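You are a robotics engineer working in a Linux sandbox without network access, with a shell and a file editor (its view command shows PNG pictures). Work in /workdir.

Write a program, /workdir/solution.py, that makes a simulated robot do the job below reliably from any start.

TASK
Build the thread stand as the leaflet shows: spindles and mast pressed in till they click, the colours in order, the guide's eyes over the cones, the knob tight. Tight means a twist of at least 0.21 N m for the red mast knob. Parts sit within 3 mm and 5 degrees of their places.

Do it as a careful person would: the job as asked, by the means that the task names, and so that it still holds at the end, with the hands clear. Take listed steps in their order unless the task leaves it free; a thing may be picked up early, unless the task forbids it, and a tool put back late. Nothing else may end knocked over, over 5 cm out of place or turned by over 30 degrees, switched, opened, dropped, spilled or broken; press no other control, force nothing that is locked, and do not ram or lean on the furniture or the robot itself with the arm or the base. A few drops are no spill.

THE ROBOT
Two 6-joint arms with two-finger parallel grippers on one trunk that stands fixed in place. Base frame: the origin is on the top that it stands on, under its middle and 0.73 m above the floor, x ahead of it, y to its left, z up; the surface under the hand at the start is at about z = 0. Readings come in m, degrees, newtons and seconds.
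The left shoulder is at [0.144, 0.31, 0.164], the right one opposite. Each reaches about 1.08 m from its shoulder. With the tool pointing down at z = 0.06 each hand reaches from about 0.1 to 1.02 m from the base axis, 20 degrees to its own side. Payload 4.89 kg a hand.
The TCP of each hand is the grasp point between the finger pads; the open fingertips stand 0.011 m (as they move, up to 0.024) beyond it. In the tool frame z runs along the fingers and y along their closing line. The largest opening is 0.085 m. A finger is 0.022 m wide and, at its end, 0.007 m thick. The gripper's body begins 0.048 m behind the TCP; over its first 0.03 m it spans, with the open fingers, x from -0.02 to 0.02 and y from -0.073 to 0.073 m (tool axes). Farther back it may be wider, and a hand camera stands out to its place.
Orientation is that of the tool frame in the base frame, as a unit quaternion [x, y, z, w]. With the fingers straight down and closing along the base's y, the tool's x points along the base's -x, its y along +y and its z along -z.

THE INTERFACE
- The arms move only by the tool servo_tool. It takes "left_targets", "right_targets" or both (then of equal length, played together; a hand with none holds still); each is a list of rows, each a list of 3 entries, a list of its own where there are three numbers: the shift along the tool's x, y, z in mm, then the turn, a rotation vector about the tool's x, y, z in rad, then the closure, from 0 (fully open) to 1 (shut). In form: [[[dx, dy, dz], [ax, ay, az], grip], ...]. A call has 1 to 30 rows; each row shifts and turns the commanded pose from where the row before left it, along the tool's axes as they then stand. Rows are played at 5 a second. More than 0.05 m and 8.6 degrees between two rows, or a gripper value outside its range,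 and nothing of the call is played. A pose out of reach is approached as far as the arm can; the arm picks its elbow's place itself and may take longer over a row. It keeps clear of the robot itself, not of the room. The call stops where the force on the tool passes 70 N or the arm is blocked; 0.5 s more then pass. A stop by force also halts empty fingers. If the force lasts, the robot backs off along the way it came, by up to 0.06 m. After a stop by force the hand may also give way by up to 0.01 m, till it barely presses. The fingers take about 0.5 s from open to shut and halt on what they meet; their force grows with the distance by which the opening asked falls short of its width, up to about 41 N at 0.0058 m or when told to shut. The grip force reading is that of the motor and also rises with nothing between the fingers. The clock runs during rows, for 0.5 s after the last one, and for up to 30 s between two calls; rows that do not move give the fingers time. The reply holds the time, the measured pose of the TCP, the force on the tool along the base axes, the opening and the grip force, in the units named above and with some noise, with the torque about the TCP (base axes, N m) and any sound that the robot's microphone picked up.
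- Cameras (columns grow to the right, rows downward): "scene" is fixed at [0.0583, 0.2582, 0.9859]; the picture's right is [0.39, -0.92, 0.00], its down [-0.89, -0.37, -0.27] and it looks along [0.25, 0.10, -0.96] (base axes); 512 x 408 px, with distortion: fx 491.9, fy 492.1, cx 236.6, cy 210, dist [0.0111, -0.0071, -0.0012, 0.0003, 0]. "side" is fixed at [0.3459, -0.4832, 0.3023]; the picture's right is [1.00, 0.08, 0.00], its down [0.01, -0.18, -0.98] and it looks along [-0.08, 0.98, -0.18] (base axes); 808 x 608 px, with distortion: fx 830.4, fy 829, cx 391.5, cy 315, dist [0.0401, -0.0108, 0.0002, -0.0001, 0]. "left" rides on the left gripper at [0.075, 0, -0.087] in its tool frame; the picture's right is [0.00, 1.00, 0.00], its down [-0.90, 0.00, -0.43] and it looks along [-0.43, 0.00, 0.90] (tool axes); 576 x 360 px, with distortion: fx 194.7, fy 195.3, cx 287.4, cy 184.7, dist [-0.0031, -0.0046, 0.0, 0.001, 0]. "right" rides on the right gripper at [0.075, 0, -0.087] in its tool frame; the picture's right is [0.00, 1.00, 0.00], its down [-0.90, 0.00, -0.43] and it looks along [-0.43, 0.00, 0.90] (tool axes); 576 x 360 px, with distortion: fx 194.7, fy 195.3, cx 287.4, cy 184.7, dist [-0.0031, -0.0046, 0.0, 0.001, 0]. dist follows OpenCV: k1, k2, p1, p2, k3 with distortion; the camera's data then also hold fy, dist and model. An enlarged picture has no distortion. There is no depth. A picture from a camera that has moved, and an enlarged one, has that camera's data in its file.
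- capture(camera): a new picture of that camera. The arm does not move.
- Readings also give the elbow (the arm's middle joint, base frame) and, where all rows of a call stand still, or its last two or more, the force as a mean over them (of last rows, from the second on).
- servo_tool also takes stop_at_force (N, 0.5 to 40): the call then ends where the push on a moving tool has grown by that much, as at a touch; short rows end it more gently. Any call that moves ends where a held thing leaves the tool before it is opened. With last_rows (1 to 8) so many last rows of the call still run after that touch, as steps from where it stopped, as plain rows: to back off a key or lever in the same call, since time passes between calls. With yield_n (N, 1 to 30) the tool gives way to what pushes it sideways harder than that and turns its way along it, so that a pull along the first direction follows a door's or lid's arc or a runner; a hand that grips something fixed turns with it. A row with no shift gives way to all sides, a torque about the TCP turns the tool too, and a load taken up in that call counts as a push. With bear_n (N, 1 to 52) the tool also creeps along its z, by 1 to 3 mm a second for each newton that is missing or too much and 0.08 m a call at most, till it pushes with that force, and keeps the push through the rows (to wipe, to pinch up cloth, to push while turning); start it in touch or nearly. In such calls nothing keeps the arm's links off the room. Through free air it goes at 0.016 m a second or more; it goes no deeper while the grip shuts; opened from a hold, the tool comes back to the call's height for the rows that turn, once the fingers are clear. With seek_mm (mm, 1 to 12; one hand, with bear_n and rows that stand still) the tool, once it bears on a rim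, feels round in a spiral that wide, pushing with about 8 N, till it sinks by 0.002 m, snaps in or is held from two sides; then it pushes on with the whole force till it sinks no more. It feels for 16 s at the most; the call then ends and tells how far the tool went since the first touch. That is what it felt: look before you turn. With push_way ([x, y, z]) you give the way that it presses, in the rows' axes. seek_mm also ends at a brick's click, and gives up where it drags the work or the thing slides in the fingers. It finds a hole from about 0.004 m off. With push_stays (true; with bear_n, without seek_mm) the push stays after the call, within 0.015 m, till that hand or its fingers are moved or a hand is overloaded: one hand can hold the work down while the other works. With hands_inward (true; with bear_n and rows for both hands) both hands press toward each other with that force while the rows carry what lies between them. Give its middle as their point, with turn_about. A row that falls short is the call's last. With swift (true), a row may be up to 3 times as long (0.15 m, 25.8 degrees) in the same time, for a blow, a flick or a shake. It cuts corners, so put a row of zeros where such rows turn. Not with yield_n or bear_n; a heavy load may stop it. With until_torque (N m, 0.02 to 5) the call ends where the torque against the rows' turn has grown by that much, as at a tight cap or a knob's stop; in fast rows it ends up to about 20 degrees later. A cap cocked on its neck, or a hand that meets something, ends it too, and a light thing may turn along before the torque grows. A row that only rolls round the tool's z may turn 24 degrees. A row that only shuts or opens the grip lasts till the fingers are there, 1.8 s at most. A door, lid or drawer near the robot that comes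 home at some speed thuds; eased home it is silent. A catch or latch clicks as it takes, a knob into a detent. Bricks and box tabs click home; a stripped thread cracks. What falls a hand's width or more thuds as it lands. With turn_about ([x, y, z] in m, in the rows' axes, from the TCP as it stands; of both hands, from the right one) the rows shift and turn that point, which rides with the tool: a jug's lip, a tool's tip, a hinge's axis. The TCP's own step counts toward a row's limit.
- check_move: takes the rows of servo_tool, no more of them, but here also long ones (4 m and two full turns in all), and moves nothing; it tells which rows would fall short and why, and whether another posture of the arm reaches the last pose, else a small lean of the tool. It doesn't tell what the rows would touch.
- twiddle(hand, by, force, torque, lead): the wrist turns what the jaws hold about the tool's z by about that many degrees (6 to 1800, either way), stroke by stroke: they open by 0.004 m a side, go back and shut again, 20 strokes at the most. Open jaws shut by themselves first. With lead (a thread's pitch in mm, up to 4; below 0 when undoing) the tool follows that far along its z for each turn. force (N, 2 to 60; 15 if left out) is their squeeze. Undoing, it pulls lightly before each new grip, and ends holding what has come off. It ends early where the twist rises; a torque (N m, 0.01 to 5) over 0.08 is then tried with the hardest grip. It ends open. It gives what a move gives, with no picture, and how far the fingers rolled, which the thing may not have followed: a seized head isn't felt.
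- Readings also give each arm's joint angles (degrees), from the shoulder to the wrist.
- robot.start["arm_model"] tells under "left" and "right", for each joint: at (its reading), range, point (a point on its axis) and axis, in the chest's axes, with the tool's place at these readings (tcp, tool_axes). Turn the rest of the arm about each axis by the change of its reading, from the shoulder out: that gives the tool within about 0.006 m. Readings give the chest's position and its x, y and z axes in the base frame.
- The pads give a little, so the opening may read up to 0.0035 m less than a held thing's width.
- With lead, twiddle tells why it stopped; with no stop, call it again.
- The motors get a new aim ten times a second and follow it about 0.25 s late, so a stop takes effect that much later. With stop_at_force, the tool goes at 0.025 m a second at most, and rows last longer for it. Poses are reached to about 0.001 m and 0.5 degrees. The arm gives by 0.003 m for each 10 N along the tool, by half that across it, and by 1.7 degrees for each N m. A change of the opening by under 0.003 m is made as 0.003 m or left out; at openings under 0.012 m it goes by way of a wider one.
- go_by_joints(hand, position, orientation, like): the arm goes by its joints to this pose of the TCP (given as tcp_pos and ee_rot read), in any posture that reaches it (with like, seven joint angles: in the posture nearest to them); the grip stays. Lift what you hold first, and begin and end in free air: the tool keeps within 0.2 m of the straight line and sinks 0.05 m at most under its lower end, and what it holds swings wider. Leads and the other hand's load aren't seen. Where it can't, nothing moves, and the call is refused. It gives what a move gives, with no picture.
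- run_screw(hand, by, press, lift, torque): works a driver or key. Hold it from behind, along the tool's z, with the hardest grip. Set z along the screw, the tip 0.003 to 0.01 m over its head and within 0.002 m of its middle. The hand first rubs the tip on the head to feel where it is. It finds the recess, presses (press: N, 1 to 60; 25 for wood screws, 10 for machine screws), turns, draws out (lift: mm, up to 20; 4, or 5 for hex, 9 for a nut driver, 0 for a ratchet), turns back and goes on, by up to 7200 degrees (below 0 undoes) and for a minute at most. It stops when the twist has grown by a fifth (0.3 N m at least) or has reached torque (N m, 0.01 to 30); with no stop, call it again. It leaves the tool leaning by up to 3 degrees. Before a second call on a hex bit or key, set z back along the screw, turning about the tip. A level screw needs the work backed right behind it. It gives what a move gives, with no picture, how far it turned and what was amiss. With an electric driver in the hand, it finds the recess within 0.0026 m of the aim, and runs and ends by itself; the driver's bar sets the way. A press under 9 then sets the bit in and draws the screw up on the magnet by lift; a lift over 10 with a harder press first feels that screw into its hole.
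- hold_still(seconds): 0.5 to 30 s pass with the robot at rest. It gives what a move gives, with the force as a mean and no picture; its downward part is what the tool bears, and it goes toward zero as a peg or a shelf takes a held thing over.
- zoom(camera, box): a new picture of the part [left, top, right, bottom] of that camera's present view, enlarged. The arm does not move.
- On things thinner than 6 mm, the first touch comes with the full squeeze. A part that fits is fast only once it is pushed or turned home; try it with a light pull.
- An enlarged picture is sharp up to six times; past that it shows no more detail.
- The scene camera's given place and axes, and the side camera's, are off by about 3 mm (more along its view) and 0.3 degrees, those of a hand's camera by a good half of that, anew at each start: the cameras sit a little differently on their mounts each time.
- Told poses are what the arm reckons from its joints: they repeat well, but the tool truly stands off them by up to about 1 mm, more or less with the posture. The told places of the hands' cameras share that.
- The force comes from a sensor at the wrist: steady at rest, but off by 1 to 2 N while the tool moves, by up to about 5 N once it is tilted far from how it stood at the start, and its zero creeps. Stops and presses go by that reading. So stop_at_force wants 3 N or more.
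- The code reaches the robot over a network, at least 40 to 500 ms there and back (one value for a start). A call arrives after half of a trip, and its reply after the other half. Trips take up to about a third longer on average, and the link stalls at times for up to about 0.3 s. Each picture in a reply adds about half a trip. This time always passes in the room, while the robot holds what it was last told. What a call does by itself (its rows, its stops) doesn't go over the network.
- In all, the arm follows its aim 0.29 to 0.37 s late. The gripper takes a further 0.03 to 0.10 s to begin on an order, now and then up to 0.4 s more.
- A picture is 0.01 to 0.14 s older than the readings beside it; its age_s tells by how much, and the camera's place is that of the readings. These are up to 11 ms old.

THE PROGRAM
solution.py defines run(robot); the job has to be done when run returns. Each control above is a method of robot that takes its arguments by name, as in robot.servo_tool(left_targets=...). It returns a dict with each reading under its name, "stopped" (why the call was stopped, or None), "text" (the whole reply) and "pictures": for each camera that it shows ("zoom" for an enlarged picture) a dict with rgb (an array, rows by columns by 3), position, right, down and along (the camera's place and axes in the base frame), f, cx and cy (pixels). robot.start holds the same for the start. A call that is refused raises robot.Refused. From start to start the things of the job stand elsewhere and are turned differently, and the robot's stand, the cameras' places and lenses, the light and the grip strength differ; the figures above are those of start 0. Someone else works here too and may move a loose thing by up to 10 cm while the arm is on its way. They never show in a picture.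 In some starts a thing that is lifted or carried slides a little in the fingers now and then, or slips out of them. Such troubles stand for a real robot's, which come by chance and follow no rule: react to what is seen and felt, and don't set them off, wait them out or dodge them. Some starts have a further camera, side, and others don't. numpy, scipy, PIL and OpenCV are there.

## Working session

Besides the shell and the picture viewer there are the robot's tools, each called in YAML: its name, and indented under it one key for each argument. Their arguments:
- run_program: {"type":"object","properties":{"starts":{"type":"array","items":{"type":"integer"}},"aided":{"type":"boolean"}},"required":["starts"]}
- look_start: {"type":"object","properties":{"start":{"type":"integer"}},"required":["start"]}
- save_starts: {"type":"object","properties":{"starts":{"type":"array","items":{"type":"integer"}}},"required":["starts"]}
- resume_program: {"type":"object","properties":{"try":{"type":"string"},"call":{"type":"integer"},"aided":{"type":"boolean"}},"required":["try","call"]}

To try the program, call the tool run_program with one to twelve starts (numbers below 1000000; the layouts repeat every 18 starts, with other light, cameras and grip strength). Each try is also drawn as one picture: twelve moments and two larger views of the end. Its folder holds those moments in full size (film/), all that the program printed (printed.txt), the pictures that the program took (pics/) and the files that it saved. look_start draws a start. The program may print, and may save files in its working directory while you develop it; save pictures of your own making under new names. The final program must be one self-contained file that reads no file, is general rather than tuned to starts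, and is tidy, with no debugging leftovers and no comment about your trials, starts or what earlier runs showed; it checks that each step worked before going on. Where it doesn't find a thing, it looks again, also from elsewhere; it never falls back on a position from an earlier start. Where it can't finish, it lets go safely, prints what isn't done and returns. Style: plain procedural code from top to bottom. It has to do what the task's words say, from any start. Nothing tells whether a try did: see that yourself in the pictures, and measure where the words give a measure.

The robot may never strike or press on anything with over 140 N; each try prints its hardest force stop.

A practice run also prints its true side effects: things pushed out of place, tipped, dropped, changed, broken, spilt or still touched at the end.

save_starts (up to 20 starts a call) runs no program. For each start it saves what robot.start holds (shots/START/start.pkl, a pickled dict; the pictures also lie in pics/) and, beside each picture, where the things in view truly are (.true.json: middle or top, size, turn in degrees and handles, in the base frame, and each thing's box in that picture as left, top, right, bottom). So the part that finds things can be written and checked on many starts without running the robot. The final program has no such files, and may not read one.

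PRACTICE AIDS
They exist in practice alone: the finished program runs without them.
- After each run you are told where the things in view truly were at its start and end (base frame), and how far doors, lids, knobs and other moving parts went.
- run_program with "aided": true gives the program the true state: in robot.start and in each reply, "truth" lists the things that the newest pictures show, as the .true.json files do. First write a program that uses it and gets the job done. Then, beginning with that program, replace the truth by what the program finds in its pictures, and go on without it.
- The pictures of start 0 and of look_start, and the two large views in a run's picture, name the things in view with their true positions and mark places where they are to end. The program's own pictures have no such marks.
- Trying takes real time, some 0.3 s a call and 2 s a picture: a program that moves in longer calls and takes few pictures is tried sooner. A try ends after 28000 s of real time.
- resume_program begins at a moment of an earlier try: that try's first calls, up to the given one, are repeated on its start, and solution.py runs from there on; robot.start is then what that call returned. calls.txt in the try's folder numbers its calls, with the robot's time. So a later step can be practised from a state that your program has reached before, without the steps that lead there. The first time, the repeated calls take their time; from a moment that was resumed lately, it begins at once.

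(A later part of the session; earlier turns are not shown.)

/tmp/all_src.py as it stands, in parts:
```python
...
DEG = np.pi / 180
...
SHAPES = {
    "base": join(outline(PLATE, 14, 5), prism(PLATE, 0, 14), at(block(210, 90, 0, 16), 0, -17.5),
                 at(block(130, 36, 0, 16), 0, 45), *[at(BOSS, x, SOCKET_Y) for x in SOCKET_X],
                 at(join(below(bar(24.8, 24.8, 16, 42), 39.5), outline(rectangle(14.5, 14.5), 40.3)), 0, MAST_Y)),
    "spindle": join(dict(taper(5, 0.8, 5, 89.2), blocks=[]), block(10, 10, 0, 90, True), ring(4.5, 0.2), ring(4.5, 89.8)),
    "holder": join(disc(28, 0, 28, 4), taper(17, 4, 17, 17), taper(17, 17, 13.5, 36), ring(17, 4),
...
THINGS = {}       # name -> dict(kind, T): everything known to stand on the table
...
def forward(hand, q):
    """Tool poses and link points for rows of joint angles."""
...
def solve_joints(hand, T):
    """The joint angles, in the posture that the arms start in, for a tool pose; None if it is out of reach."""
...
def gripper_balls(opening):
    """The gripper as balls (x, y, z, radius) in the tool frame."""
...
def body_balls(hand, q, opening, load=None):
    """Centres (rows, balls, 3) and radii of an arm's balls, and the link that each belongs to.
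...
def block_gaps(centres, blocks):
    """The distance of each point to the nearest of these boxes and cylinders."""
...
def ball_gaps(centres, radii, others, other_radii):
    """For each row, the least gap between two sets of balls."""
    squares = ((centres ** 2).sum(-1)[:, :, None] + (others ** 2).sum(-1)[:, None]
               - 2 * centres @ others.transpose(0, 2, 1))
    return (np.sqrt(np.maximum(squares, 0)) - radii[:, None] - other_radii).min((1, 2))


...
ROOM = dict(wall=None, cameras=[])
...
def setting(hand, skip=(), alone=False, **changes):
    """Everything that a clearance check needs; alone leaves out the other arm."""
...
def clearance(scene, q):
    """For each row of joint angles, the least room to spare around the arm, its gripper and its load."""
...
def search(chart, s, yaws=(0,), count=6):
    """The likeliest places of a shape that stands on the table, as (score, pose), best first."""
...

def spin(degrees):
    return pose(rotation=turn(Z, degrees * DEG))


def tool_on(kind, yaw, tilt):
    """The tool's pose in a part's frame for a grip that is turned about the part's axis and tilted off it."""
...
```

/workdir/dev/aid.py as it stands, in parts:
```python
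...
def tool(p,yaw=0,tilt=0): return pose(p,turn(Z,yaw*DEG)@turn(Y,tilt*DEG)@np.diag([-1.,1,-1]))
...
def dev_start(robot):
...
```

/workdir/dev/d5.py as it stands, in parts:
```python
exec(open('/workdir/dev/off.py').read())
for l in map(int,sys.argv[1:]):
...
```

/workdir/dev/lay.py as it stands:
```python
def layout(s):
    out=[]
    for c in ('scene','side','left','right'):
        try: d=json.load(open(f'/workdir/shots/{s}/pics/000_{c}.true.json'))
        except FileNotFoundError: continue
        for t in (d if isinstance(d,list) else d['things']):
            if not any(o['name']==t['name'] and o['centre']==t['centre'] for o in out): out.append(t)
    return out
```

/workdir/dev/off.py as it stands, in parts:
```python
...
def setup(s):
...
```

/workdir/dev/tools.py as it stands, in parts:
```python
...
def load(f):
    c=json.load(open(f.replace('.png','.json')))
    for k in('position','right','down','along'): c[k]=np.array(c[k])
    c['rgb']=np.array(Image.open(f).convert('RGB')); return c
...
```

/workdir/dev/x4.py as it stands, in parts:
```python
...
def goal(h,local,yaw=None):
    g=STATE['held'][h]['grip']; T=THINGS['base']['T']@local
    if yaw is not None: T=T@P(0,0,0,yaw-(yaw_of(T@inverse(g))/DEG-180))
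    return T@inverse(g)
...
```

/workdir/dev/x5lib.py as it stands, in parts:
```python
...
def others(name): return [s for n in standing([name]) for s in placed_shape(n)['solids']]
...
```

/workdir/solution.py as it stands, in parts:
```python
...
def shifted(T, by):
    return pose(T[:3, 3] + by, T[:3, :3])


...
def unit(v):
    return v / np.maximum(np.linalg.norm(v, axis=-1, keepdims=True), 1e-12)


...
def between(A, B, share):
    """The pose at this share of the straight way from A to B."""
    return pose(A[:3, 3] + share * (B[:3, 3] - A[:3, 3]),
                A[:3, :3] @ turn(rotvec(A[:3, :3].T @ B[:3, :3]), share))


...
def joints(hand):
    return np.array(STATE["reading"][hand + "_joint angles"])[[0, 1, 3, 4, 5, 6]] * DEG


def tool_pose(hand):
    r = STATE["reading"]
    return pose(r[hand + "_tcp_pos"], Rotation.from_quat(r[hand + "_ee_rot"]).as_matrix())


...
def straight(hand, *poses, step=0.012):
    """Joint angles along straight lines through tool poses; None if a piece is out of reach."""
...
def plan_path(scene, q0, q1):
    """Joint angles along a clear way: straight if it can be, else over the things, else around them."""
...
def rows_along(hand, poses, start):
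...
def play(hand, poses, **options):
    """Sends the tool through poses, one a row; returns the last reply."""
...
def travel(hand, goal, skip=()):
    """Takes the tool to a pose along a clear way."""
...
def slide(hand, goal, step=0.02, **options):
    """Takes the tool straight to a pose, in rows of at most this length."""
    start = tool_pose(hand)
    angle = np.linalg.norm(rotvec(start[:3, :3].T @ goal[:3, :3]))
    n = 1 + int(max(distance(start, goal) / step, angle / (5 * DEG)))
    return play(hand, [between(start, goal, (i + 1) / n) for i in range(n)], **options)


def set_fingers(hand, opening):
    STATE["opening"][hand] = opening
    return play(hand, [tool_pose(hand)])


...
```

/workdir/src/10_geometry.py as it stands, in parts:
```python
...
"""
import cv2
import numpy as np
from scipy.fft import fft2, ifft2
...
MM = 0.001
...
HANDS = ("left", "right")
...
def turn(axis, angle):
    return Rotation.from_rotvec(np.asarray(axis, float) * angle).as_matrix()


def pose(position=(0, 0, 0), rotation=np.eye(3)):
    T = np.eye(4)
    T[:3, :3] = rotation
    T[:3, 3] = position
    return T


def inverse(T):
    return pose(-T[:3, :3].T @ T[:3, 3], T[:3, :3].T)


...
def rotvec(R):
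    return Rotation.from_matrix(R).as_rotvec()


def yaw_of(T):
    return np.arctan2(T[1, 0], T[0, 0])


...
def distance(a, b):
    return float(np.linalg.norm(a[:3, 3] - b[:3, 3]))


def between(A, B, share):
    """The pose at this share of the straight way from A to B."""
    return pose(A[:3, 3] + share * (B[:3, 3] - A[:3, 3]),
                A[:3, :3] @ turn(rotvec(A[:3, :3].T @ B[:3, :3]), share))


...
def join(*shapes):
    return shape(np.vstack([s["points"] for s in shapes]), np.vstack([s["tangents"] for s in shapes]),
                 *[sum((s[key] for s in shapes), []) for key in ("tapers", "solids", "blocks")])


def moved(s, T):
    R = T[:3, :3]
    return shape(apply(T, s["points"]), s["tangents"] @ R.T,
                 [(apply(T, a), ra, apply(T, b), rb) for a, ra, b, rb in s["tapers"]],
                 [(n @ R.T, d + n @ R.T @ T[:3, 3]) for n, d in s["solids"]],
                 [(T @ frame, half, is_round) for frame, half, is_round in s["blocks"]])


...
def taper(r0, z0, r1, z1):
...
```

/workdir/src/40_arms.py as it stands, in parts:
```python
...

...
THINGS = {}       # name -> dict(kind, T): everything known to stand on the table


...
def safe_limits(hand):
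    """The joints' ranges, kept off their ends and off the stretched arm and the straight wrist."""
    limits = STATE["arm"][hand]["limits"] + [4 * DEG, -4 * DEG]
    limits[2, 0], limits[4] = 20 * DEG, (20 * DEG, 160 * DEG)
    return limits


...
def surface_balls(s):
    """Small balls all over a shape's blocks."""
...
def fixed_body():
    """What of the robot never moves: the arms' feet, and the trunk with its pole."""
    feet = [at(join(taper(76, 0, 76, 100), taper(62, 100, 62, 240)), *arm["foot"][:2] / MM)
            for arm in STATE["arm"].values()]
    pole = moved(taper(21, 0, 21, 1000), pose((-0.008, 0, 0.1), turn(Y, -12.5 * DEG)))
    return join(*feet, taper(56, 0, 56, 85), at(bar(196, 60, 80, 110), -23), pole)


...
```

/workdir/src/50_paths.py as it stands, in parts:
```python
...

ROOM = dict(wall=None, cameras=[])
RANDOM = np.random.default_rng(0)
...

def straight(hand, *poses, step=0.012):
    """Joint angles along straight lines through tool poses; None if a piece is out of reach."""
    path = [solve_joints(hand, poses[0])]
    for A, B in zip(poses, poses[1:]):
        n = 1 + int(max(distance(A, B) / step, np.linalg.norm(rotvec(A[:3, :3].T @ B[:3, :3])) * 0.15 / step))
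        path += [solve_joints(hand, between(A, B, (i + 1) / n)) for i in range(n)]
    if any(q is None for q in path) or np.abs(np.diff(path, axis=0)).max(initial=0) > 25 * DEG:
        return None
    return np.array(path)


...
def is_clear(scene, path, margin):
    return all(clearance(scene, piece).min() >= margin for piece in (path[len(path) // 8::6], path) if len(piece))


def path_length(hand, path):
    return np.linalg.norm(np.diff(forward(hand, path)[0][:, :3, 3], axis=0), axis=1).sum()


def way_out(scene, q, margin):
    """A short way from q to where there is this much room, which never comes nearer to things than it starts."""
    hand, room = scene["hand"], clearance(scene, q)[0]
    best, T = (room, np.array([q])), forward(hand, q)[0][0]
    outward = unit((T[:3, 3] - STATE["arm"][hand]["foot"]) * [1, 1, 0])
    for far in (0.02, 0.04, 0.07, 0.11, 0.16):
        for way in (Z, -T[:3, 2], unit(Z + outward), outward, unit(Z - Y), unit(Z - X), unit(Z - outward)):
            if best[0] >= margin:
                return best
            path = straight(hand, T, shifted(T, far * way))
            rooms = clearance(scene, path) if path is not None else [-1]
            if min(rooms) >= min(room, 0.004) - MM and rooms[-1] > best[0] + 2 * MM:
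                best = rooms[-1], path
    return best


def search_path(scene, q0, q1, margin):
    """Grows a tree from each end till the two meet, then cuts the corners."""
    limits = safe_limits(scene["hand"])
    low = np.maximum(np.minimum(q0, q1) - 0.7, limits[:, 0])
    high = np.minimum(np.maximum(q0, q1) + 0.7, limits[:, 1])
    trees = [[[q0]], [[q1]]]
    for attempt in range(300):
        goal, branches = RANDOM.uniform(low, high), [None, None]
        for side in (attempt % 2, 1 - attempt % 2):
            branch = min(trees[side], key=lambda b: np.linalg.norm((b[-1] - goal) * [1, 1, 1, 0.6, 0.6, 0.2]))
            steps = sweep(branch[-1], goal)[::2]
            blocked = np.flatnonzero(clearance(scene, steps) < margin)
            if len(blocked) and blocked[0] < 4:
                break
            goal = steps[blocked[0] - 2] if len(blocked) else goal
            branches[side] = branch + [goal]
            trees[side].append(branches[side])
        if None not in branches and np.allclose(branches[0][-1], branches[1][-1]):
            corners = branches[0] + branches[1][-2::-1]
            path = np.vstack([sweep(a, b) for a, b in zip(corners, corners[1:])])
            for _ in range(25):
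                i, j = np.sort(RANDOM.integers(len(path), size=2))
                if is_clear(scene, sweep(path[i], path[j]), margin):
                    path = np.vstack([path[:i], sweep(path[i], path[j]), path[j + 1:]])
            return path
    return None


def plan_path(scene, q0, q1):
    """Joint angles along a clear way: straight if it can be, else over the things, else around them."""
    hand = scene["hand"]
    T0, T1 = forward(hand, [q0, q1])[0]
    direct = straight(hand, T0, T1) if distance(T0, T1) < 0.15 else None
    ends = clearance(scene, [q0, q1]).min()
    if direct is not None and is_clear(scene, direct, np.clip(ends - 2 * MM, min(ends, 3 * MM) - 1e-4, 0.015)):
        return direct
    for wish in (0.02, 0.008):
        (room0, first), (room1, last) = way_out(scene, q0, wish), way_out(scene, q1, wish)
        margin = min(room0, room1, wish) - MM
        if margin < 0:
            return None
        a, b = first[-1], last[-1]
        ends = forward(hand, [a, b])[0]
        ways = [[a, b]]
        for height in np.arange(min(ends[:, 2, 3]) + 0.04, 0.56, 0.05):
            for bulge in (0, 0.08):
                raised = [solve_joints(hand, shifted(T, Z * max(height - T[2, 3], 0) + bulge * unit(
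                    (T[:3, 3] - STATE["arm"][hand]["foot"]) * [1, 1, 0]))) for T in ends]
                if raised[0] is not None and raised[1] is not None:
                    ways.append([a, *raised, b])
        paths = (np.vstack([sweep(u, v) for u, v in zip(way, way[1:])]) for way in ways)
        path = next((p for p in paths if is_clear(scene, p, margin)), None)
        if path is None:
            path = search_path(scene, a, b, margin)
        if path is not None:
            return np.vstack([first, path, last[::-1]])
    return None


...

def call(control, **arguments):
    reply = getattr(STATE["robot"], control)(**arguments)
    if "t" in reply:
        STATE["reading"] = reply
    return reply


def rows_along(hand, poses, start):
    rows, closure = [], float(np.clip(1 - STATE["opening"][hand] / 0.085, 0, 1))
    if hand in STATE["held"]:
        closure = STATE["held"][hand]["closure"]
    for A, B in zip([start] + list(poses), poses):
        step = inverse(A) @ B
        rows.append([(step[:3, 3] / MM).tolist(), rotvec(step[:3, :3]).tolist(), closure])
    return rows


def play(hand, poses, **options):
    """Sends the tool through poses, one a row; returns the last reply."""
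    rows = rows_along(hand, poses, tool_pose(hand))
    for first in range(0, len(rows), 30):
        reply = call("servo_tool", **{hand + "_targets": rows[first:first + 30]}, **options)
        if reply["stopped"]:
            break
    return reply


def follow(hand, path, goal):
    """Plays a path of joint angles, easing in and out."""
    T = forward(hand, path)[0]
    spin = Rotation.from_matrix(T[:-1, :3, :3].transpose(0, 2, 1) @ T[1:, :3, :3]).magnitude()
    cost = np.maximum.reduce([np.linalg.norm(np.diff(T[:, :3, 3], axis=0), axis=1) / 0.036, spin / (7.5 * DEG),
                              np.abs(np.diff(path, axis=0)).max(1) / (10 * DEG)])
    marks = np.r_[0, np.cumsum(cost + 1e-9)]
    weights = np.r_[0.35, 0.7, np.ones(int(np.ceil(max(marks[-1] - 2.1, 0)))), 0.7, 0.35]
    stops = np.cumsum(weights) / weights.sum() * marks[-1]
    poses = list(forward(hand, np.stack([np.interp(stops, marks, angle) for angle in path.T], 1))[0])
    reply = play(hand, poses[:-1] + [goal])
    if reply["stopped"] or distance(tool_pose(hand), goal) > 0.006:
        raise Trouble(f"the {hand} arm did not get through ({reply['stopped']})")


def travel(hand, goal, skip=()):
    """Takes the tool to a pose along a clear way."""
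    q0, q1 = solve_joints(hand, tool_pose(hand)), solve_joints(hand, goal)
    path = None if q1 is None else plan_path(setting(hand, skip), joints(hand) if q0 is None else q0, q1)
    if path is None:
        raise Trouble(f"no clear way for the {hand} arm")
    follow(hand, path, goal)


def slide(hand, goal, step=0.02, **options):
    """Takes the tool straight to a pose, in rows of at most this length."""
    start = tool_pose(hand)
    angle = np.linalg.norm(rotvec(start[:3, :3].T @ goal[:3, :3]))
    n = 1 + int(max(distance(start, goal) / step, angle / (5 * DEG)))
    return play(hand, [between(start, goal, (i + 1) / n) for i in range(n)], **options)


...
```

run_program:
  starts: [0]
  aided: true

```text
start 0: the program ran to its end; ended at 77 s after 332 calls; force stops 0; side effects: none; picture: runs/014_start0/film.png
truly, at the start (base frame, m): thread stand base middle [0.248, 0.332, 0.021], turned -16.0 degrees; black cone holder middle [0.188, 0.146, 0.018], turned 24.0 degrees; pink thread cone middle [0.484, 0.092, 0.054], turned 87.0 degrees; black cone holder middle [0.305, 0.145, 0.018], turned -95.0 degrees; cream thread cone middle [0.19, 0.036, 0.054], turned 170.0 degrees; black cone holder middle [0.432, 0.248, 0.018], turned -164.0 degrees; teal thread cone middle [0.399, 0.076, 0.054], turned 32.0 degrees; white thread guide middle [0.438, 0.407, 0.009], turned 86.0 degrees; steel spindle middle [0.181, 0.52, 0.055], turned -88.0 degrees; steel spindle middle [0.231, 0.522, 0.055], turned -88.0 degrees; steel spindle middle [0.281, 0.523, 0.055], turned -88.0 degrees; square mast middle [0.334, 0.525, 0.124], turned -88.0 degrees; red mast knob middle [0.291, 0.634, 0.01], turned -128.0 degrees; red drum middle [0.425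, -0.05, 0.026], turned -90.0 degrees; spindle block middle [0.256, 0.522, 0.017], turned -88.0 degrees; blue tape roll middle [0.29, -0.05, 0.024], turned -90.0 degrees
truly, at the end (base frame, m): thread stand base middle [0.248, 0.332, 0.021], turned -16.0 degrees; black cone holder middle [0.188, 0.146, 0.018], turned 24.0 degrees; pink thread cone middle [0.484, 0.092, 0.054], turned 87.0 degrees; black cone holder middle [0.305, 0.145, 0.018], turned -95.0 degrees; cream thread cone middle [0.19, 0.036, 0.054], turned 170.0 degrees; black cone holder middle [0.432, 0.248, 0.018], turned -164.0 degrees; teal thread cone middle [0.399, 0.076, 0.054], turned 32.0 degrees; white thread guide middle [0.438, 0.407, 0.009], turned 86.0 degrees; steel spindle middle [0.181, 0.52, 0.055], turned -88.0 degrees; steel spindle middle [0.231, 0.522, 0.055], turned -88.0 degrees; steel spindle middle [0.281, 0.523, 0.055], turned -88.0 degrees; square mast middle [0.334, 0.525, 0.124], turned -88.0 degrees; red mast knob middle [0.291, 0.634, 0.01], turned -128.0 degrees; spindle block middle [0.256, 0.522, 0.017], turned -88.0 degrees; dispenser frame middle [0.313, -0.252, 0.038], turned -90.0 degrees; rubber roller middle [0.27, -0.405, 0.037], turned -90.0 degrees
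, 0.01], 'size': [0.031, 0.031, 0.02], 'yaw': -90.0, 'tilt': 0, 'foot_top_z': [0.0, 0.02]}]}
{'stopped': None, 'text': 'every row is in reach', 'every row is in reach': '', 'truth': [{'name': 'thread stand base', 'centre': [0.248, 0.332, 0.021], 'size': [0.21, 0.125, 0.042], 'yaw': -16.0, 'tilt': 0, 'foot_top_z': [0.0, 0.042]}, {'name': 'black cone holder', 'centre': [0.188, 0.146, 0.018], 'size': [0.056, 0.056, 0.036], 'yaw': 24.0, 'tilt': 0, 'foot_top_z': [0.0, 0.036]}, {'name': 'pink thread cone', 'centre': [0.484, 0.092, 0.054], 'size': [0.052, 0.052, 0.108], 'yaw': 87.0, 'tilt': 0, 'foot_top_z': [0.0, 0.108]}, {'name': 'black cone holder', 'centre': [0.305, 0.145, 0.018], 'size': [0.056, 0.056, 0.036], 'yaw': -95.0, 'tilt': 0, 'foot_top_z': [0.0, 0.036]}, {'name': 'cream thread cone', 'centre': [0.19, 0.036, 0.054], 'size': [0.052, 0.052, 0.108], 'yaw': 170.0, 'tilt': 0, 'foot_top_z': [0.0, 0.108]}, {'name': 'black cone holder', 'centre': [0.432, 0.248, 0.018], 'size': [0.056, 0.056, 0.036], 'yaw': -164.0, 'tilt': 0, 'foot_top_z': [0.0, 0.036]}, {'name': 'teal thread cone', 'centre': [0.399, 0.076, 0.054], 'size': [0.052, 0.052, 0.108], 'yaw': 32.0, 'tilt': 0, 'foot_top_z': [0.0, 0.108]}, {'name': 'white thread guide', 'centre': [0.438, 0.407, 0.009], 'size': [0.154, 0.085, 0.018], 'yaw': 86.0, 'tilt': 0, 'foot_top_z': [0.0, 0.018]}, {'name': 'steel spindle', 'centre': [0.181, 0.52, 0.055], 'size': [0.01, 0.01, 0.09], 'yaw': -88.0, 'tilt': 0, 'foot_top_z': [0.01, 0.1]}, {'name': 'steel spindle', 'centre': [0.231, 0.522, 0.055], 'size': [0.01, 0.01, 0.09], 'yaw': -88.0, 'tilt': 0, 'foot_top_z': [0.01, 0.1]}, {'name': 'steel spindle', 'centre': [0.281, 0.523, 0.055], 'size': [0.01, 0.01, 0.09], 'yaw': -88.0, 'tilt': 0, 'foot_top_z': [0.01, 0.1]}, {'name': 'square mast',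 'centre': [0.334, 0.525, 0.124], 'size': [0.014, 0.014, 0.228], 'yaw': -88.0, 'tilt': 0, 'foot_top_z': [0.01, 0.238]}, {'name': 'red mast knob', 'centre': [0.291, 0.634, 0.01], 'size': [0.031, 0.031, 0.02], 'yaw': -128.0, 'tilt': 0, 'foot_top_z': [0.0, 0.02]}, {'name': 'spindle block', 'centre': [0.256, 0.522, 0.017], 'size': [0.06, 0.21, 0.034], 'yaw': -88.0, 'tilt': 0, 'foot_top_z': [0.0, 0.034]}, {'name': 'dispenser frame', 'centre': [0.313, -0.252, 0.038], 'size': [0.155, 0.107, 0.075], 'yaw': -90.0, 'tilt': 0, 'foot_top_z': [0.0, 0.075]}, {'name': 'black brake knob', 'centre': [0.455, -0.305, 0.01], 'size': [0.031, 0.031, 0.02], 'yaw': -90.0, 'tilt': 0, 'foot_top_z': [0.0, 0.02]}]}
```

```bash
cd /workdir && cat > dev/d7.py <<'E'
exec(open('/workdir/dev/off.py').read())
import re,collections
setup(0); THINGS.clear(); ROOM['wall']=None
out,rd=pickle.load(open('runs/014_start0/log.pkl','rb')); STATE['reading']=rd
print(collections.Counter(re.sub(r'[-\d.]+','#',t)[:170] for _,t in out).most_common(6))
print([t for _,t in out if 'every' not in t][:2])
sc=setting('left'); sc['blocks']=[]
okmin=[];bad=[]
for poses,t in out:
    rooms=[clearance(sc,solve_joints('left',T))[0] if solve_joints('left',T) is not None else 9 for T in poses]
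    if 'every' in t: okmin.append(min(rooms))
    else:
        m=re.search(r'rows? (\d+)',t); i=int(m.group(1))-1; q=solve_joints('left',poses[i]); bad.append((round(rooms[i]*1e3),i,np.round(q/DEG).astype(int).tolist(),round(poses[i][2,3],2)))
print(len(okmin),np.round(np.percentile(okmin,[0,10,25,50,75])*1e3))
print(len(bad),np.percentile([b[0] for b in bad],[0,25,50,75,90,100]))
for b in sorted(bad,reverse=True)[:14]: print(b)
E
python3 dev/d7.py
```

```text
[('every row is in reach', 210), ("left hand would fall short: row # (row #: the arm would meet the robot's body; short by # m and # degrees; no clear posture reaches the last pose from here; it does with ", 26), ("left hand would fall short: row #, #, # (row #: the arm would meet the robot's body; short by # m and # degrees; no clear posture reaches the last pose from here; it does", 24), ("left hand would fall short: row #, # (row #: the arm would meet the robot's body; short by # m and # degrees; no clear posture reaches the last pose from here; it does wi", 21), ("left hand would fall short: row #, #, #, # (row #: the arm would meet the robot's body; short by # m and # degrees; no clear posture reaches the last pose from here; it d", 19), ("left hand would fall short: row #, #, #, #, #, # (row #: the arm would meet the robot's body; short by # m and # degrees; no clear posture reaches the last pose from here", 13)]
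["left hand would fall short: row 28 (row 28: the arm would meet the robot's body; short by 0.007 m and 0.0 degrees; no clear posture reaches the last pose from here; it does with the tool turned by [-2.0, 13.0, -8.0] degrees about the base axes)", "left hand would fall short: row 26, 27, 28 (row 26: the arm would meet the robot's body; short by 0.005 m and 0.0 degrees; no clear posture reaches the last pose from here; it does with the tool turned by [11.0, 10.0, -4.0] degrees about the base axes)"]
210 [-21.  -6.   2.  11.  18.]
120 [-22.    -6.25  -1.5    4.     7.1   12.  ]
(12, 25, [87, -60, 159, 109, 100, -136], np.float64(0.1))
(11, 23, [-97, -43, 151, 98, 78, 50], np.float64(0.1))
(11, 22, [-82, -34, 139, 77, 81, 16], np.float64(0.16))
(9, 26, [3, -50, 159, 138, 94, 6], np.float64(0.15))
(9, 24, [3, -55, 159, 134, 90, 0], np.float64(0.15))
(9, 24, [-15, -8, 152, 109, 121, -37], np.float64(0.04))
(9, 22, [-53, -19, 143, 80, 99, -9], np.float64(0.11))
(9, 20, [-33, -33, 147, 89, 73, -148], np.float64(0.11))
(8, 25, [-21, -34, 140, 76, 97, -13], np.float64(0.15))
(8, 25, [-32, -47, 144, 86, 80, -137], np.float64(0.15))
(8, 24, [-23, -44, 151, 95, 81, 38], np.float64(0.1))
(8, 22, [13, -47, 143, 83, 83, -152], np.float64(0.16))
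(7, 27, [32, -47, 145, 89, 102, -51], np.float64(0.15))
(7, 26, [38, -50, 159, 123, 96, 22], np.float64(0.1))
```

```bash
cd /workdir && cat > dev/d8.py <<'E'
exec(open('/workdir/dev/off.py').read())
import re
setup(0); THINGS.clear(); ROOM['wall']=None
out,rd=pickle.load(open('runs/014_start0/log.pkl','rb')); STATE['reading']=rd
OK=[];BAD=[]
for poses,t in out:
    i=28 if 'every' in t else int(re.search(r'rows? (\d+)',t).group(1))-1
    OK+=[solve_joints('left',T) for T in poses[max(8,i-4):i-1]]
    if i<28: BAD.append(solve_joints('left',poses[i]))
def feats(Q):
    Q=np.array([q for q in Q if q is not None]); c,r,l=body_balls('left',Q,.085); T=forward('left',Q)[0]; F={}
    gb=gripper_balls(.085); l=l.copy(); g=np.flatnonzero(l==7); l[g[:2]]=8; l[g[2:4]]=9; l[g[4:6]]=10
    nm={3:'fore',4:'w1',5:'w2',6:'w3',7:'fing',8:'body',9:'cam',10:'box'}
    for k,n in nm.items():
        m=l==k; F[n+'-foot']=(block_gaps(c[:,m],SHAPES['robot']['blocks'])-r[m]).min(1)
        for j,o in ((0,'sh'),(1,'up'),(3,'fore')):
            if k>=4 and (j!=3 or k>=7): F[n+'-'+o]=ball_gaps(c[:,m],r[m],c[:,l==j],r[l==j])
    return F
A,B=feats(OK),feats(BAD); left=np.ones(len(B['cam-sh']),bool)
for _ in range(9):
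    k=max(A,key=lambda k:((B[k]<np.percentile(A[k],.3)+.001)&left).sum()); th=np.percentile(A[k],.3)+.001; m=(B[k]<th)&left
    print(k,'thr',round(th*1e3),'explains',m.sum()); left&=~m
print(left.sum())
for i in np.flatnonzero(left)[:25]: print(sorted((round(B[k][i]*1e3),k,round(A[k].min()*1e3)) for k in B)[:3])
E
python3 dev/d8.py
```

```text
fing-up thr 25 explains 36
w1-sh thr 46 explains 15
cam-up thr 30 explains 13
fing-sh thr 12 explains 12
body-sh thr 43 explains 5
cam-foot thr 32 explains 5
box-foot thr 69 explains 4
body-foot thr 67 explains 1
fore-foot thr 12 explains 0
29
[(14, 'fing-sh', 3), (26, 'fing-up', 20), (80, 'body-sh', 38)]
[(22, 'fing-sh', 3), (29, 'fing-up', 20), (69, 'box-sh', 23)]
[(18, 'fing-sh', 3), (28, 'fing-up', 20), (39, 'cam-foot', 27)]
[(21, 'fing-sh', 3), (28, 'fing-up', 20), (37, 'cam-foot', 27)]
[(13, 'fing-sh', 3), (23, 'fing-foot', 1), (50, 'cam-fore', 27)]
[(23, 'fing-foot', 1), (25, 'fing-sh', 3), (31, 'fing-up', 20)]
[(23, 'fing-sh', 3), (30, 'fing-up', 20), (57, 'box-sh', 23)]
[(16, 'fing-sh', 3), (27, 'fing-up', 20), (43, 'cam-foot', 27)]
[(19, 'fing-sh', 3), (26, 'fing-up', 20), (62, 'cam-foot', 27)]
[(15, 'fing-sh', 3), (26, 'fing-up', 20), (80, 'box-sh', 23)]
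[(14, 'fing-sh', 3), (25, 'fing-up', 20), (64, 'fing-foot', 1)]
[(21, 'fing-sh', 3), (27, 'fing-up', 20), (61, 'fore-foot', 8)]
[(20, 'fing-sh', 3), (27, 'fing-up', 20), (58, 'box-sh', 23)]
[(23, 'fing-foot', 1), (36, 'cam-fore', 27), (60, 'fore-foot', 8)]
[(25, 'fing-sh', 3), (31, 'fing-up', 20), (53, 'cam-sh', 3)]
[(25, 'fing-sh', 3), (31, 'fing-up', 20), (68, 'cam-sh', 3)]
[(21, 'fing-sh', 3), (30, 'fing-up', 20), (31, 'cam-sh', 3)]
[(21, 'fore-foot', 8), (62, 'box-sh', 23), (68, 'box-up', 35)]
[(65, 'body-fore', 47), (72, 'box-fore', 67), (89, 'fing-fore', 46)]
[(20, 'fore-foot', 8), (92, 'body-fore', 47), (94, 'fing-foot', 1)]
[(28, 'fore-foot', 8), (144, 'body-fore', 47), (162, 'fing-sh', 3)]
[(21, 'fing-sh', 3), (27, 'fing-up', 20), (80, 'fing-foot', 1)]
[(22, 'fing-sh', 3), (30, 'fing-up', 20), (57, 'box-sh', 23)]
[(22, 'fing-sh', 3), (29, 'cam-sh', 3), (31, 'fing-up', 20)]
[(14, 'fing-sh', 3), (27, 'fing-up', 20), (28, 'cam-sh', 3)]
```

```bash
cd /workdir && cat > dev/x8.py <<'E'
def run(robot):
    dev_start(robot); out=[]; rng=np.random.default_rng(5)
    THINGS.clear(); ROOM['wall']=None
    slide('right',shifted(tool_pose('right'),Z*.1)); travel('right',tool((.3,-.25,.35)))
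    h='left'; set_fingers(h,.03); play(h,[tool_pose(h)]*3); T0=tool_pose(h)
    while len(out)<900:
        a=rng.uniform(-130,50)*DEG; r=rng.uniform(.1,.3); z=rng.choice([.03,.06,.1,.15,.2,.27])
        G=tool((.06+r*np.cos(a),.42+r*np.sin(a),z),rng.uniform(-180,180),rng.choice([0,0,15,30,45,60,-15,-30]))
        q=solve_joints(h,G)
        if q is None: continue
        sc=setting(h); sc['blocks']=[]; room=clearance(sc,q)[0]
        if not -.02<room<.012: continue
        o=unit((G[:3,3]-STATE['arm'][h]['foot'])*[1,1,0]); A=shifted(G,o*.08+Z*.02); qa=solve_joints(h,A)
        if qa is None or clearance(sc,qa)[0]<.025 or straight(h,A,G) is None: continue
        p=plan_path(sc,joints(h),qa)
        if p is None: continue
        poses=list(forward(h,p[np.linspace(0,len(p)-1,9).astype(int)[1:]])[0])+[between(A,G,s) for s in np.linspace(.2,1,20)]
        try: r=robot.check_move(left_targets=rows_along(h,poses,T0))
        except robot.Refused as e: continue
        out.append((poses,r['text']))
    pickle.dump((out,{k:v for k,v in STATE['reading'].items() if k!='pictures'}),open('log.pkl','wb'))
E
cat src/*.py dev/aid.py dev/x8.py > solution.py
```

```text
(no output)
```

run_program:
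  starts: [0]
  aided: true

```text
start 0: the program ran to its end; ended at 205 s after 904 calls; force stops 0; side effects: none; picture: runs/015_start0/film.png
truly, at the start (base frame, m): thread stand base middle [0.248, 0.332, 0.021], turned -16.0 degrees; black cone holder middle [0.188, 0.146, 0.018], turned 24.0 degrees; pink thread cone middle [0.484, 0.092, 0.054], turned 87.0 degrees; black cone holder middle [0.305, 0.145, 0.018], turned -95.0 degrees; cream thread cone middle [0.19, 0.036, 0.054], turned 170.0 degrees; black cone holder middle [0.432, 0.248, 0.018], turned -164.0 degrees; teal thread cone middle [0.399, 0.076, 0.054], turned 32.0 degrees; white thread guide middle [0.438, 0.407, 0.009], turned 86.0 degrees; steel spindle middle [0.181, 0.52, 0.055], turned -88.0 degrees; steel spindle middle [0.231, 0.522, 0.055], turned -88.0 degrees; steel spindle middle [0.281, 0.523, 0.055], turned -88.0 degrees; square mast middle [0.334, 0.525, 0.124], turned -88.0 degrees; red mast knob middle [0.291, 0.634, 0.01], turned -128.0 degrees; red drum middle [0.425, -0.05, 0.026], turned -90.0 degrees; spindle block middle [0.256, 0.522, 0.017], turned -88.0 degrees; blue tape roll middle [0.29, -0.05, 0.024], turned -90.0 degrees
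truly, at the end (base frame, m): thread stand base middle [0.248, 0.332, 0.021], turned -16.0 degrees; black cone holder middle [0.188, 0.146, 0.018], turned 24.0 degrees; pink thread cone middle [0.484, 0.092, 0.054], turned 87.0 degrees; black cone holder middle [0.305, 0.145, 0.018], turned -95.0 degrees; cream thread cone middle [0.19, 0.036, 0.054], turned 170.0 degrees; black cone holder middle [0.432, 0.248, 0.018], turned -164.0 degrees; teal thread cone middle [0.399, 0.076, 0.054], turned 32.0 degrees; white thread guide middle [0.438, 0.407, 0.009], turned 86.0 degrees; steel spindle middle [0.181, 0.52, 0.055], turned -88.0 degrees; steel spindle middle [0.231, 0.522, 0.055], turned -88.0 degrees; steel spindle middle [0.281, 0.523, 0.055], turned -88.0 degrees; square mast middle [0.334, 0.525, 0.124], turned -88.0 degrees; red mast knob middle [0.291, 0.634, 0.01], turned -128.0 degrees; spindle block middle [0.256, 0.522, 0.017], turned -88.0 degrees; dispenser frame middle [0.313, -0.252, 0.038], turned -90.0 degrees; rubber roller middle [0.27, -0.405, 0.037], turned -90.0 degrees
```

```bash
cd /workdir && cat > dev/d8.py <<'E'
exec(open('/workdir/dev/off.py').read())
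import re
setup(0); THINGS.clear(); ROOM['wall']=None
def data(f):
    out,rd=pickle.load(open(f'runs/{f}_start0/log.pkl','rb')); OK=[];BAD=[]
    for poses,t in out:
        i=28 if 'every' in t else int(re.search(r'rows? (\d+)',t).group(1))-1
        if i<10: continue
        if i==28: OK.append(solve_joints('left',poses[27])); continue
        sh=float(re.search(r'short by ([\d.]+) m',t).group(1)); d=unit(poses[i][:3,3]-poses[i-1][:3,3])
        BAD.append(solve_joints('left',shifted(poses[i],-d*sh)))
    return OK,BAD
def feats(Q,op):
    Q=np.array([q for q in Q if q is not None]); c,r,l=body_balls('left',Q,op); F={}
    l=l.copy(); g=np.flatnonzero(l==7); gb=gripper_balls(op); l[g[:2]]=8; l[g[2:4]]=9; l[g[4:6]]=10; l[g[(gb[:,2]>-.03)]]=11
    nm={3:'fore',4:'w1',5:'w2',6:'w3',7:'knuck',8:'body',9:'cam',10:'box',11:'tip'}
    for k,n in nm.items():
        m=l==k; F[n+'-foot']=(block_gaps(c[:,m],SHAPES['robot']['blocks'])-r[m]).min(1)
        for j,o in ((0,'sh'),(1,'up'),(3,'fore')):
            if k>=4 and (j!=3 or k>=7): F[n+'-'+o]=ball_gaps(c[:,m],r[m],c[:,l==j],r[l==j])
    return F
for f,op in (('014',.085),('015',.03)):
    OK,BAD=data(f); A,B=feats(OK,op),feats(BAD,op); K=list(A); a=np.array([A[k] for k in K]).T*1e3; b=np.array([B[k] for k in K]).T*1e3
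    th=np.minimum(a.min(0),b.min(0)).clip(max=60)
    def loss(th): return np.maximum(-(a-th).min(1),0).sum()+np.abs((b-th).min(1)).sum()
    for it in range(6):
        for j in range(len(K)):
            c=th[j]+np.arange(-20,21); th[j]=min(c,key=lambda v:loss(np.r_[th[:j],v,th[j+1:]])+1e-3*v)
    w=(b-th).argmin(1); res=(b-th).min(1)
    print(f,len(a),len(b),np.round(np.percentile(res,[0,5,25,50,75,95,100])))
    print([(K[j],round(th[j]),int((w==j).sum()),round(res[w==j].max())) for j in range(len(K)) if (w==j).sum()>1])
E
python3 dev/d8.py
```

```text
014 210 120 [-7. -4. -1.  0.  2. 10. 28.]
[('fore-foot', 8, 8, 28), ('w1-up', 40, 5, 4), ('w2-foot', 53, 2, 0), ('knuck-foot', 21, 4, 7), ('knuck-up', 32, 55, 10), ('cam-up', 25, 14, 3), ('box-up', 33, 5, 1), ('box-fore', 67, 4, 5), ('tip-sh', 15, 6, 7), ('tip-up', 24, 12, 11)]
015 473 427 [-16.  -9.  -1.   1.   4.   8.  25.]
[('fore-foot', 8, 35, 25), ('w1-up', 37, 2, 3), ('w2-foot', 57, 41, 9), ('knuck-sh', 15, 56, 11), ('cam-foot', 21, 12, 8), ('cam-up', 26, 51, 6), ('box-sh', 20, 4, 8), ('box-up', 33, 5, 2), ('box-fore', 67, 2, 0), ('tip-foot', 19, 29, 9), ('tip-sh', 22, 166, 24), ('tip-up', 23, 22, 5)]
```

```bash
cd /workdir && cat >> dev/d8.py <<'E'
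    Q=np.array([q for q in BAD if q is not None]); 
    for k in ('fore-foot','w2-foot','w1-up'):
        m=w==K.index(k); print(k,np.round(np.percentile(Q[m][:,2]/DEG,[0,50,100])),np.round(np.percentile(Q[m][:,1]/DEG,[0,50,100])),np.round(np.percentile(Q[m][:,3]/DEG,[0,50,100])))
    QA=np.array([q for q in OK if q is not None]); print('ok elbow max',np.percentile(QA[:,2]/DEG,[90,100]))
    for sp in (22,26,30):
        g=[j for j,k in enumerate(K) if k.split('-')[0] in('knuck','body','cam','box','tip') and 'fore' not in k]
        rb=np.minimum(b[:,g].min(1)-sp,np.where(Q[:,2]>153*DEG,-1,99)); ra=a[:,g].min(1)-sp
        print(sp,'bad with room>2.5:',(rb>2.5).mean().round(2),np.round(np.sort(rb)[-8:]),'ok refused',(ra<2.5).mean().round(2))
E
python3 dev/d8.py | grep -v "^\[" 
```

```text
014 210 120 [-7. -4. -1.  0.  2. 10. 28.]
fore-foot [126. 159. 159.] [-55. -29. -27.] [ 65. 123. 131.]
w2-foot [159. 159. 159.] [-53. -51. -49.] [136. 138. 139.]
w1-up [158. 159. 159.] [-61. -48. -36.] [107. 111. 124.]
ok elbow max [158.16165452 159.75058965]
22 bad with room>2.5: 0.26 [ 6.  7.  8.  8. 49. 76. 78. 99.] ok refused 0.16
26 bad with room>2.5: 0.06 [ 2.  3.  4.  4. 45. 72. 74. 99.] ok refused 0.25
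30 bad with room>2.5: 0.03 [-1. -1. -0.  0. 41. 68. 70. 99.] ok refused 0.34
015 473 427 [-16.  -9.  -1.   1.   4.   8.  25.]
fore-foot [128. 159. 159.] [-58. -27. -20.] [ 64. 124. 153.]
w2-foot [157. 159. 159.] [-62. -47. -34.] [107. 117. 144.]
w1-up [159. 159. 159.] [-19. -17. -15.] [112. 128. 143.]
ok elbow max [158.71441083 159.70495951]
22 bad with room>2.5: 0.21 [25. 25. 32. 44. 57. 57. 58. 99.] ok refused 0.44
26 bad with room>2.5: 0.06 [21. 21. 28. 40. 53. 53. 54. 99.] ok refused 0.52
30 bad with room>2.5: 0.03 [17. 17. 24. 36. 49. 49. 50. 99.] ok refused 0.53
```

```bash
cd /workdir
ls runs/010_start30 runs/010_start30/film | head -40; ls runs/010_start30/pics | head -8; grep -rl "truly" runs/010_start30 | head; cat runs/010_start30/film/*.json 2>/dev/null | head -c 600
```

```text
runs/010_start30:
calls.txt
film
film.png
log.pkl
pics
printed.txt
solution.py

runs/010_start30/film:
00_0s.png
01_15s.png
02_31s.png
03_42s.png
04_55s.png
05_74s.png
06_100s.png
07_120s.png
08_133s.png
09_151s.png
10_302s.png
11_325s.png
000_left.json
000_left.png
000_right.json
000_right.png
000_scene.json
000_scene.png
000_side.json
000_side.png
runs/010_start30/solution.py
```

```bash
cd /workdir && python3 - <<'E'
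s=open('src/40_arms.py').read()
s=s.replace('''STATE = dict(robot=None, reading=None, arm={}, opening={}, held={})
THINGS = {}       # name -> dict(kind, T): everything known to stand on the table
''','''STATE = dict(robot=None, reading=None, arm={}, opening={}, held={}, calibrated=set(), heard="")
''')
s=s.replace("limits[2, 0], limits[4] = 20 * DEG, (20 * DEG, 160 * DEG)","limits[2], limits[4] = (20 * DEG, 157 * DEG), (20 * DEG, 160 * DEG)")
s=s.replace("taper(21, 0, 21, 1000)","taper(30, 0, 30, 1000)")
open('src/40_arms.py','w').write(s)
E
cat > src/45_things.py <<'E'


# ---------------------------------------------------------------- what is known of the room and the things

CONES = ("pink cone", "cream cone", "teal cone")          # in the order of the sockets
SPINDLES = ("spindle 1", "spindle 2", "spindle 3")
HOLDERS = ("holder 1", "holder 2", "holder 3")
BYSTANDERS = ("drum", "roll", "leaflet 1", "leaflet 2")
ON_TABLE = ("base", *BYSTANDERS, "rack", "guide", *CONES, *HOLDERS, "knob")
THINGS = {}       # name -> its pose T, the thing that it sits on, and whether it is lost from view
ROOM = dict(wall=None, cameras=[], area=None)


class Trouble(Exception):
    """A step did not work out as planned."""


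def other(hand):
    return HANDS[hand == "left"]


def kind_of(name):
    return next(word for word in name.split() if word in SHAPES)


def shape_of(name):
    return SHAPES[kind_of(name)]


def placed_shape(name):
    return moved(shape_of(name), THINGS[name]["T"])


def note(name, T, on=None):
    """Notes where a thing is; what sits on it goes along."""
    for child in family(name)[1:]:
        note(child, T @ inverse(THINGS[name]["T"]) @ THINGS[child]["T"], name)
    THINGS[name] = dict(T=T, on=on, lost=False)


def family(name):
    return [name] + [child for child, thing in THINGS.items() if thing["on"] == name]


def lose(name):
    for member in family(name):
        THINGS[member] = dict(THINGS[member], lost=True)


def standing(skip=()):
    """The names of the things whose places are known and that are in no hand."""
    held = [load["name"] for load in STATE["held"].values()]
    return [name for name, thing in THINGS.items() if name not in skip and name not in held and not thing["lost"]]


def blocks_around(*skip):
    return [block for name in standing(skip) for block in placed_shape(name)["blocks"]]


def solids_around(*skip):
    """What may hide a thing: the other things, what the hands hold, and the robot's fixed body."""
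    shapes = [placed_shape(name) for name in standing(skip)] + [SHAPES["robot"]]
    shapes += [moved(shape_of(load["name"]), tool_pose(hand) @ load["grip"])
               for hand, load in STATE["held"].items() if load["name"] not in skip]
    return [solid for s in shapes for solid in s["solids"]]


def corners_of(s):
    return surface_balls(s)[:, :3]


def has_place(name, T, gap=-0.006):
    """Whether a thing could be at T with this gap to the others."""
    s = moved(shape_of(name), T)
    points = np.vstack([corners_of(s)] + [frame[:3, 3] for frame, _, _ in s["blocks"]])
    return (block_gaps(points, blocks_around(*family(name)) + SHAPES["robot"]["blocks"]).min() > gap
            and ROOM["wall"] + 0.01 - points[:, 1].max() > gap)
E
python3 - <<'E'
s=open('/workdir/src/50_paths.py').read()
a=s.index('ROOM = dict'); b=s.index('def straight(')
s=s[:a]+'''CRUISE = 0.125       # hands and loads travel above this height, over everything low
RANDOM = np.random.default_rng(0)


def load_of(hand):
    load = STATE["held"].get(hand)
    return load and (kind_of(load["name"]), load["grip"])


def setting(hand, skip=(), alone=False, **changes):
    """Everything that a clearance check needs; alone leaves out the other arm."""
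    o = other(hand)
    centres, radii, _ = body_balls(o, joints(o), STATE["opening"][o], load_of(o))
    room = [(pose(Y * (ROOM["wall"] + 0.997)), np.array([3, 1, 3.0]), False)]
    room += [(pose(p), np.full(3, 0.06), True) for p in ROOM["cameras"]]
    return dict(dict(hand=hand, opening=STATE["opening"][hand], load=load_of(hand), blocks=room + blocks_around(*skip),
                     neighbour=None if alone else (centres, radii), lowest=-1), **changes)


def clearance(scene, q):
    """For each row of joint angles, the least room to spare around the arm, its gripper and its load."""
    centres, radii, link = body_balls(scene["hand"], q, scene["opening"], scene["load"])
    heights, hand = centres[..., 2] - radii, link >= 7
    wide = radii + np.select([link == 8, link == 7], [0.002, 0.026], 0.014)     # the robot keeps this far from itself
    rooms = [(block_gaps(centres, scene["blocks"]) - radii).min(1),
             (heights * np.where(radii < 0.007, 4, 1)).min(1),                  # fingertips may come near the table
             np.where(heights[:, hand].min(1) < scene["lowest"], -1, 1),
             (block_gaps(centres[:, link >= 2], SHAPES["robot"]["blocks"]) - wide[link >= 2]).min(1),
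             ball_gaps(centres[:, link >= 5], wide[link >= 5], centres[:, link <= 1], radii[link <= 1]),
             ball_gaps(centres[:, hand], wide[hand], centres[:, link == 3], radii[link == 3])]
    if scene["neighbour"] is not None:
        rooms.append(ball_gaps(centres, wide, *scene["neighbour"]))
    return np.min(rooms, 0)


def lowest_point(scene, q):
    centres, radii, link = body_balls(scene["hand"], q, scene["opening"], scene["load"])
    return (centres[..., 2] - radii)[:, link >= 7].min()


'''+s[b:]
a=s.index('def path_length('); b=s.index('def search_path(')
s=s[:a]+'''def way_out(scene, q, margin):
    """A short way from q up to cruising height and this much room; it never comes nearer to things than it starts."""
    hand, room, T = scene["hand"], clearance(scene, q)[0], forward(scene["hand"], q)[0][0]

    def lack(room_there, q_there):
        return max(margin - room_there, 0) + 0.06 * max(CRUISE - lowest_point(scene, q_there), 0)

    best = lack(room, q), room, np.array([q])
    outward = unit((T[:3, 3] - STATE["arm"][hand]["foot"]) * [1, 1, 0])
    for far in (0.02, 0.04, 0.07, 0.1, 0.13, 0.17):
        for way in (Z, -T[:3, 2], unit(Z + outward), outward, unit(Z - Y), unit(Z - X), unit(Z - outward)):
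            path = straight(hand, T, shifted(T, far * way)) if best[0] > 0 else None
            rooms = clearance(scene, path) if path is not None else [-1]
            if min(rooms) >= min(room, 0.006) - MM and lack(rooms[-1], path[-1]) < max(best[0] - MM, 1e-6):
                best = lack(rooms[-1], path[-1]), rooms[-1], path
    return best[1:]


'''+s[b:]
s=s.replace('''    ends = clearance(scene, [q0, q1]).min()
    if direct is not None and is_clear(scene, direct, np.clip(ends - 2 * MM, min(ends, 3 * MM) - 1e-4, 0.015)):
        return direct
''','''    ends = clearance(scene, [q0, q1]).min()
    if direct is not None and is_clear(scene, direct, np.clip(ends - 2 * MM, min(ends, 3 * MM) - 1e-4, 0.015)):
        return direct
''')
s=s.replace('''        ends = forward(hand, [a, b])[0]
        ways = [[a, b]]
''','''        above = dict(scene, lowest=min(CRUISE, lowest_point(scene, [a, b])) - 0.005)
        ends = forward(hand, [a, b])[0]
        ways = [[a, b]]
''').replace("next((p for p in paths if is_clear(scene, p, margin)), None)","next((p for p in paths if is_clear(above, p, margin)), None)").replace("path = search_path(scene, a, b, margin)","path = search_path(above, a, b, margin)")
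a=s.index('def call(')
s=s[:a]+'''def call(control, **arguments):
    reply = getattr(STATE["robot"], control)(**arguments)
    if "t" in reply:
        STATE["reading"] = reply
    STATE["heard"] += " ".join(row for row in reply["text"].splitlines() if row.startswith("heard"))
    log_call(control, arguments, reply)  #D
    return reply


def rows_along(hand, poses, start):
    closure = 1.0 if hand in STATE["held"] else float(np.clip(1 - STATE["opening"][hand] / 0.085, 0, 1))
    steps = [inverse(A) @ B for A, B in zip([start] + list(poses), poses)]
    return [[(step[:3, 3] / MM).tolist(), rotvec(step[:3, :3]).tolist(), closure] for step in steps]


def in_reach(hand, paths):
    """Whether the robot itself agrees that the arm can go along these paths, one after the other."""
    counts = [min(len(path), 2 + int(18 * len(path) / sum(map(len, paths)))) for path in paths]
    stops = np.vstack([path[np.linspace(0, len(path) - 1, n + 1).astype(int)[1:]] for path, n in zip(paths, counts)])
    try:
        rows = rows_along(hand, list(forward(hand, stops)[0]), tool_pose(hand))
        return "fall short" not in call("check_move", **{hand + "_targets": rows})["text"]
    except STATE["robot"].Refused:
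        return True


def play(hand, poses, **options):
    """Sends the tool through poses, one a row; returns the last reply."""
    rows = rows_along(hand, poses, tool_pose(hand))
    for first in range(0, len(rows), 30):
        reply = call("servo_tool", **{hand + "_targets": rows[first:first + 30]}, **options)
        load = STATE["held"].get(hand)
        if load and ("left the tool" in (reply["stopped"] or "") or reply[hand + "_width"] < 0.4 * load["width"]):
            THINGS[load["name"]] = dict(T=tool_pose(hand) @ load["grip"], on=None, lost=True)
            del STATE["held"][hand]
            raise Trouble(f"the {load['name']} is not between the fingers")
        if reply["stopped"]:
            break
    return reply


'''+s[s.index('def follow('):]
a=s.index('def travel('); b=s.index('def slide(')
s=s[:a]+'''def path_to(scene, start, goal):
    q0, q1 = solve_joints(scene["hand"], start), solve_joints(scene["hand"], goal)
    return None if q1 is None else plan_path(scene, joints(scene["hand"]) if q0 is None else q0, q1)


def travel(hand, goal):
    """Takes the tool to a pose along a clear way."""
    path = path_to(setting(hand), tool_pose(hand), goal)
    if path is None:
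        raise Trouble(f"no clear way for the {hand} arm")
    follow(hand, path, goal)


'''+s[b:]
s+='''

def facing(position, heading, tilt=0):
    """A tool pose with the fingers down, the camera toward this heading, and the fingertips swung away from it."""
    return pose(position, turn(Z, heading + np.pi) @ turn(Y, tilt) @ np.diag([-1.0, 1, -1]))


def make_way(hand, poses):
    """Parks the other arm well away from where this one is to work."""
    idle, scene = other(hand), setting(other(hand))
    angles = [q for T in poses for q in [solve_joints(hand, T)] if q is not None]
    centres, radii, _ = body_balls(hand, angles, 0.085, load_of(hand))

    def gap(q):
        return ball_gaps(centres, radii, *body_balls(idle, q, scene["opening"], scene["load"])[:2]).min()

    if gap(joints(idle)) > 0.08:
        return
    places = []
    for heading, out, height in product(np.arange(-75, 76, 15) * DEG, (0.3, 0.42), (0.38, 0.5, 0.64)):
        T = facing(STATE["arm"][idle]["foot"] + [out * np.cos(heading), out * np.sin(heading), 0], heading + np.pi)
        T[2, 3] = height
        q = solve_joints(idle, T)
        if q is not None and abs(T[1, 3]) < 0.52 and clearance(scene, q)[0] > 0.02:
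            places.append((min(gap(q), 0.2) - 0.01 * np.abs(q - joints(idle)).sum(), T))
    for _, T in sorted(places, key=lambda place: -place[0])[:4]:
        path = path_to(scene, tool_pose(idle), T)
        if path is not None:
            return follow(idle, path, T)
'''
open('/workdir/src/50_paths.py','w').write(s)
s=open('/workdir/src/10_geometry.py').read()
s=s.replace('import cv2\n','from itertools import islice, product\n\nimport cv2\n')
s=s.replace('''def yaw_of(T):''','''def spin(degrees):
    return pose(rotation=turn(Z, degrees * DEG))


def yaw_of(T):''')
s=s.replace('''def between(A, B, share):''','''def angle_between(a, b):
    return float(np.linalg.norm(rotvec(a[:3, :3].T @ b[:3, :3])))


def between(A, B, share):''')
open('/workdir/src/10_geometry.py','w').write(s)
s=open('/workdir/src/50_paths.py').read()
s=s.replace("np.linalg.norm(rotvec(A[:3, :3].T @ B[:3, :3])) * 0.15","angle_between(A, B) * 0.15").replace('''    angle = np.linalg.norm(rotvec(start[:3, :3].T @ goal[:3, :3]))
    n = 1 + int(max(distance(start, goal) / step, angle / (5 * DEG)))''','''    n = 1 + int(max(distance(start, goal) / step, angle_between(start, goal) / (5 * DEG)))''')
open('/workdir/src/50_paths.py','w').write(s)
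E
python3 - <<'E'
exec(open('/workdir/dev/tools.py').read())
print(np.round(np.diag([-1.,1,-1])@[.075,0,0],3))
E
cat src/66_finding.py | sed -n 1,200p | head -5
```

```text
[-0.075  0.     0.   ]


# ---------------------------------------------------------------- finding the things

CONES = ("pink cone", "cream cone", "teal cone")          # in the order of the sockets
```

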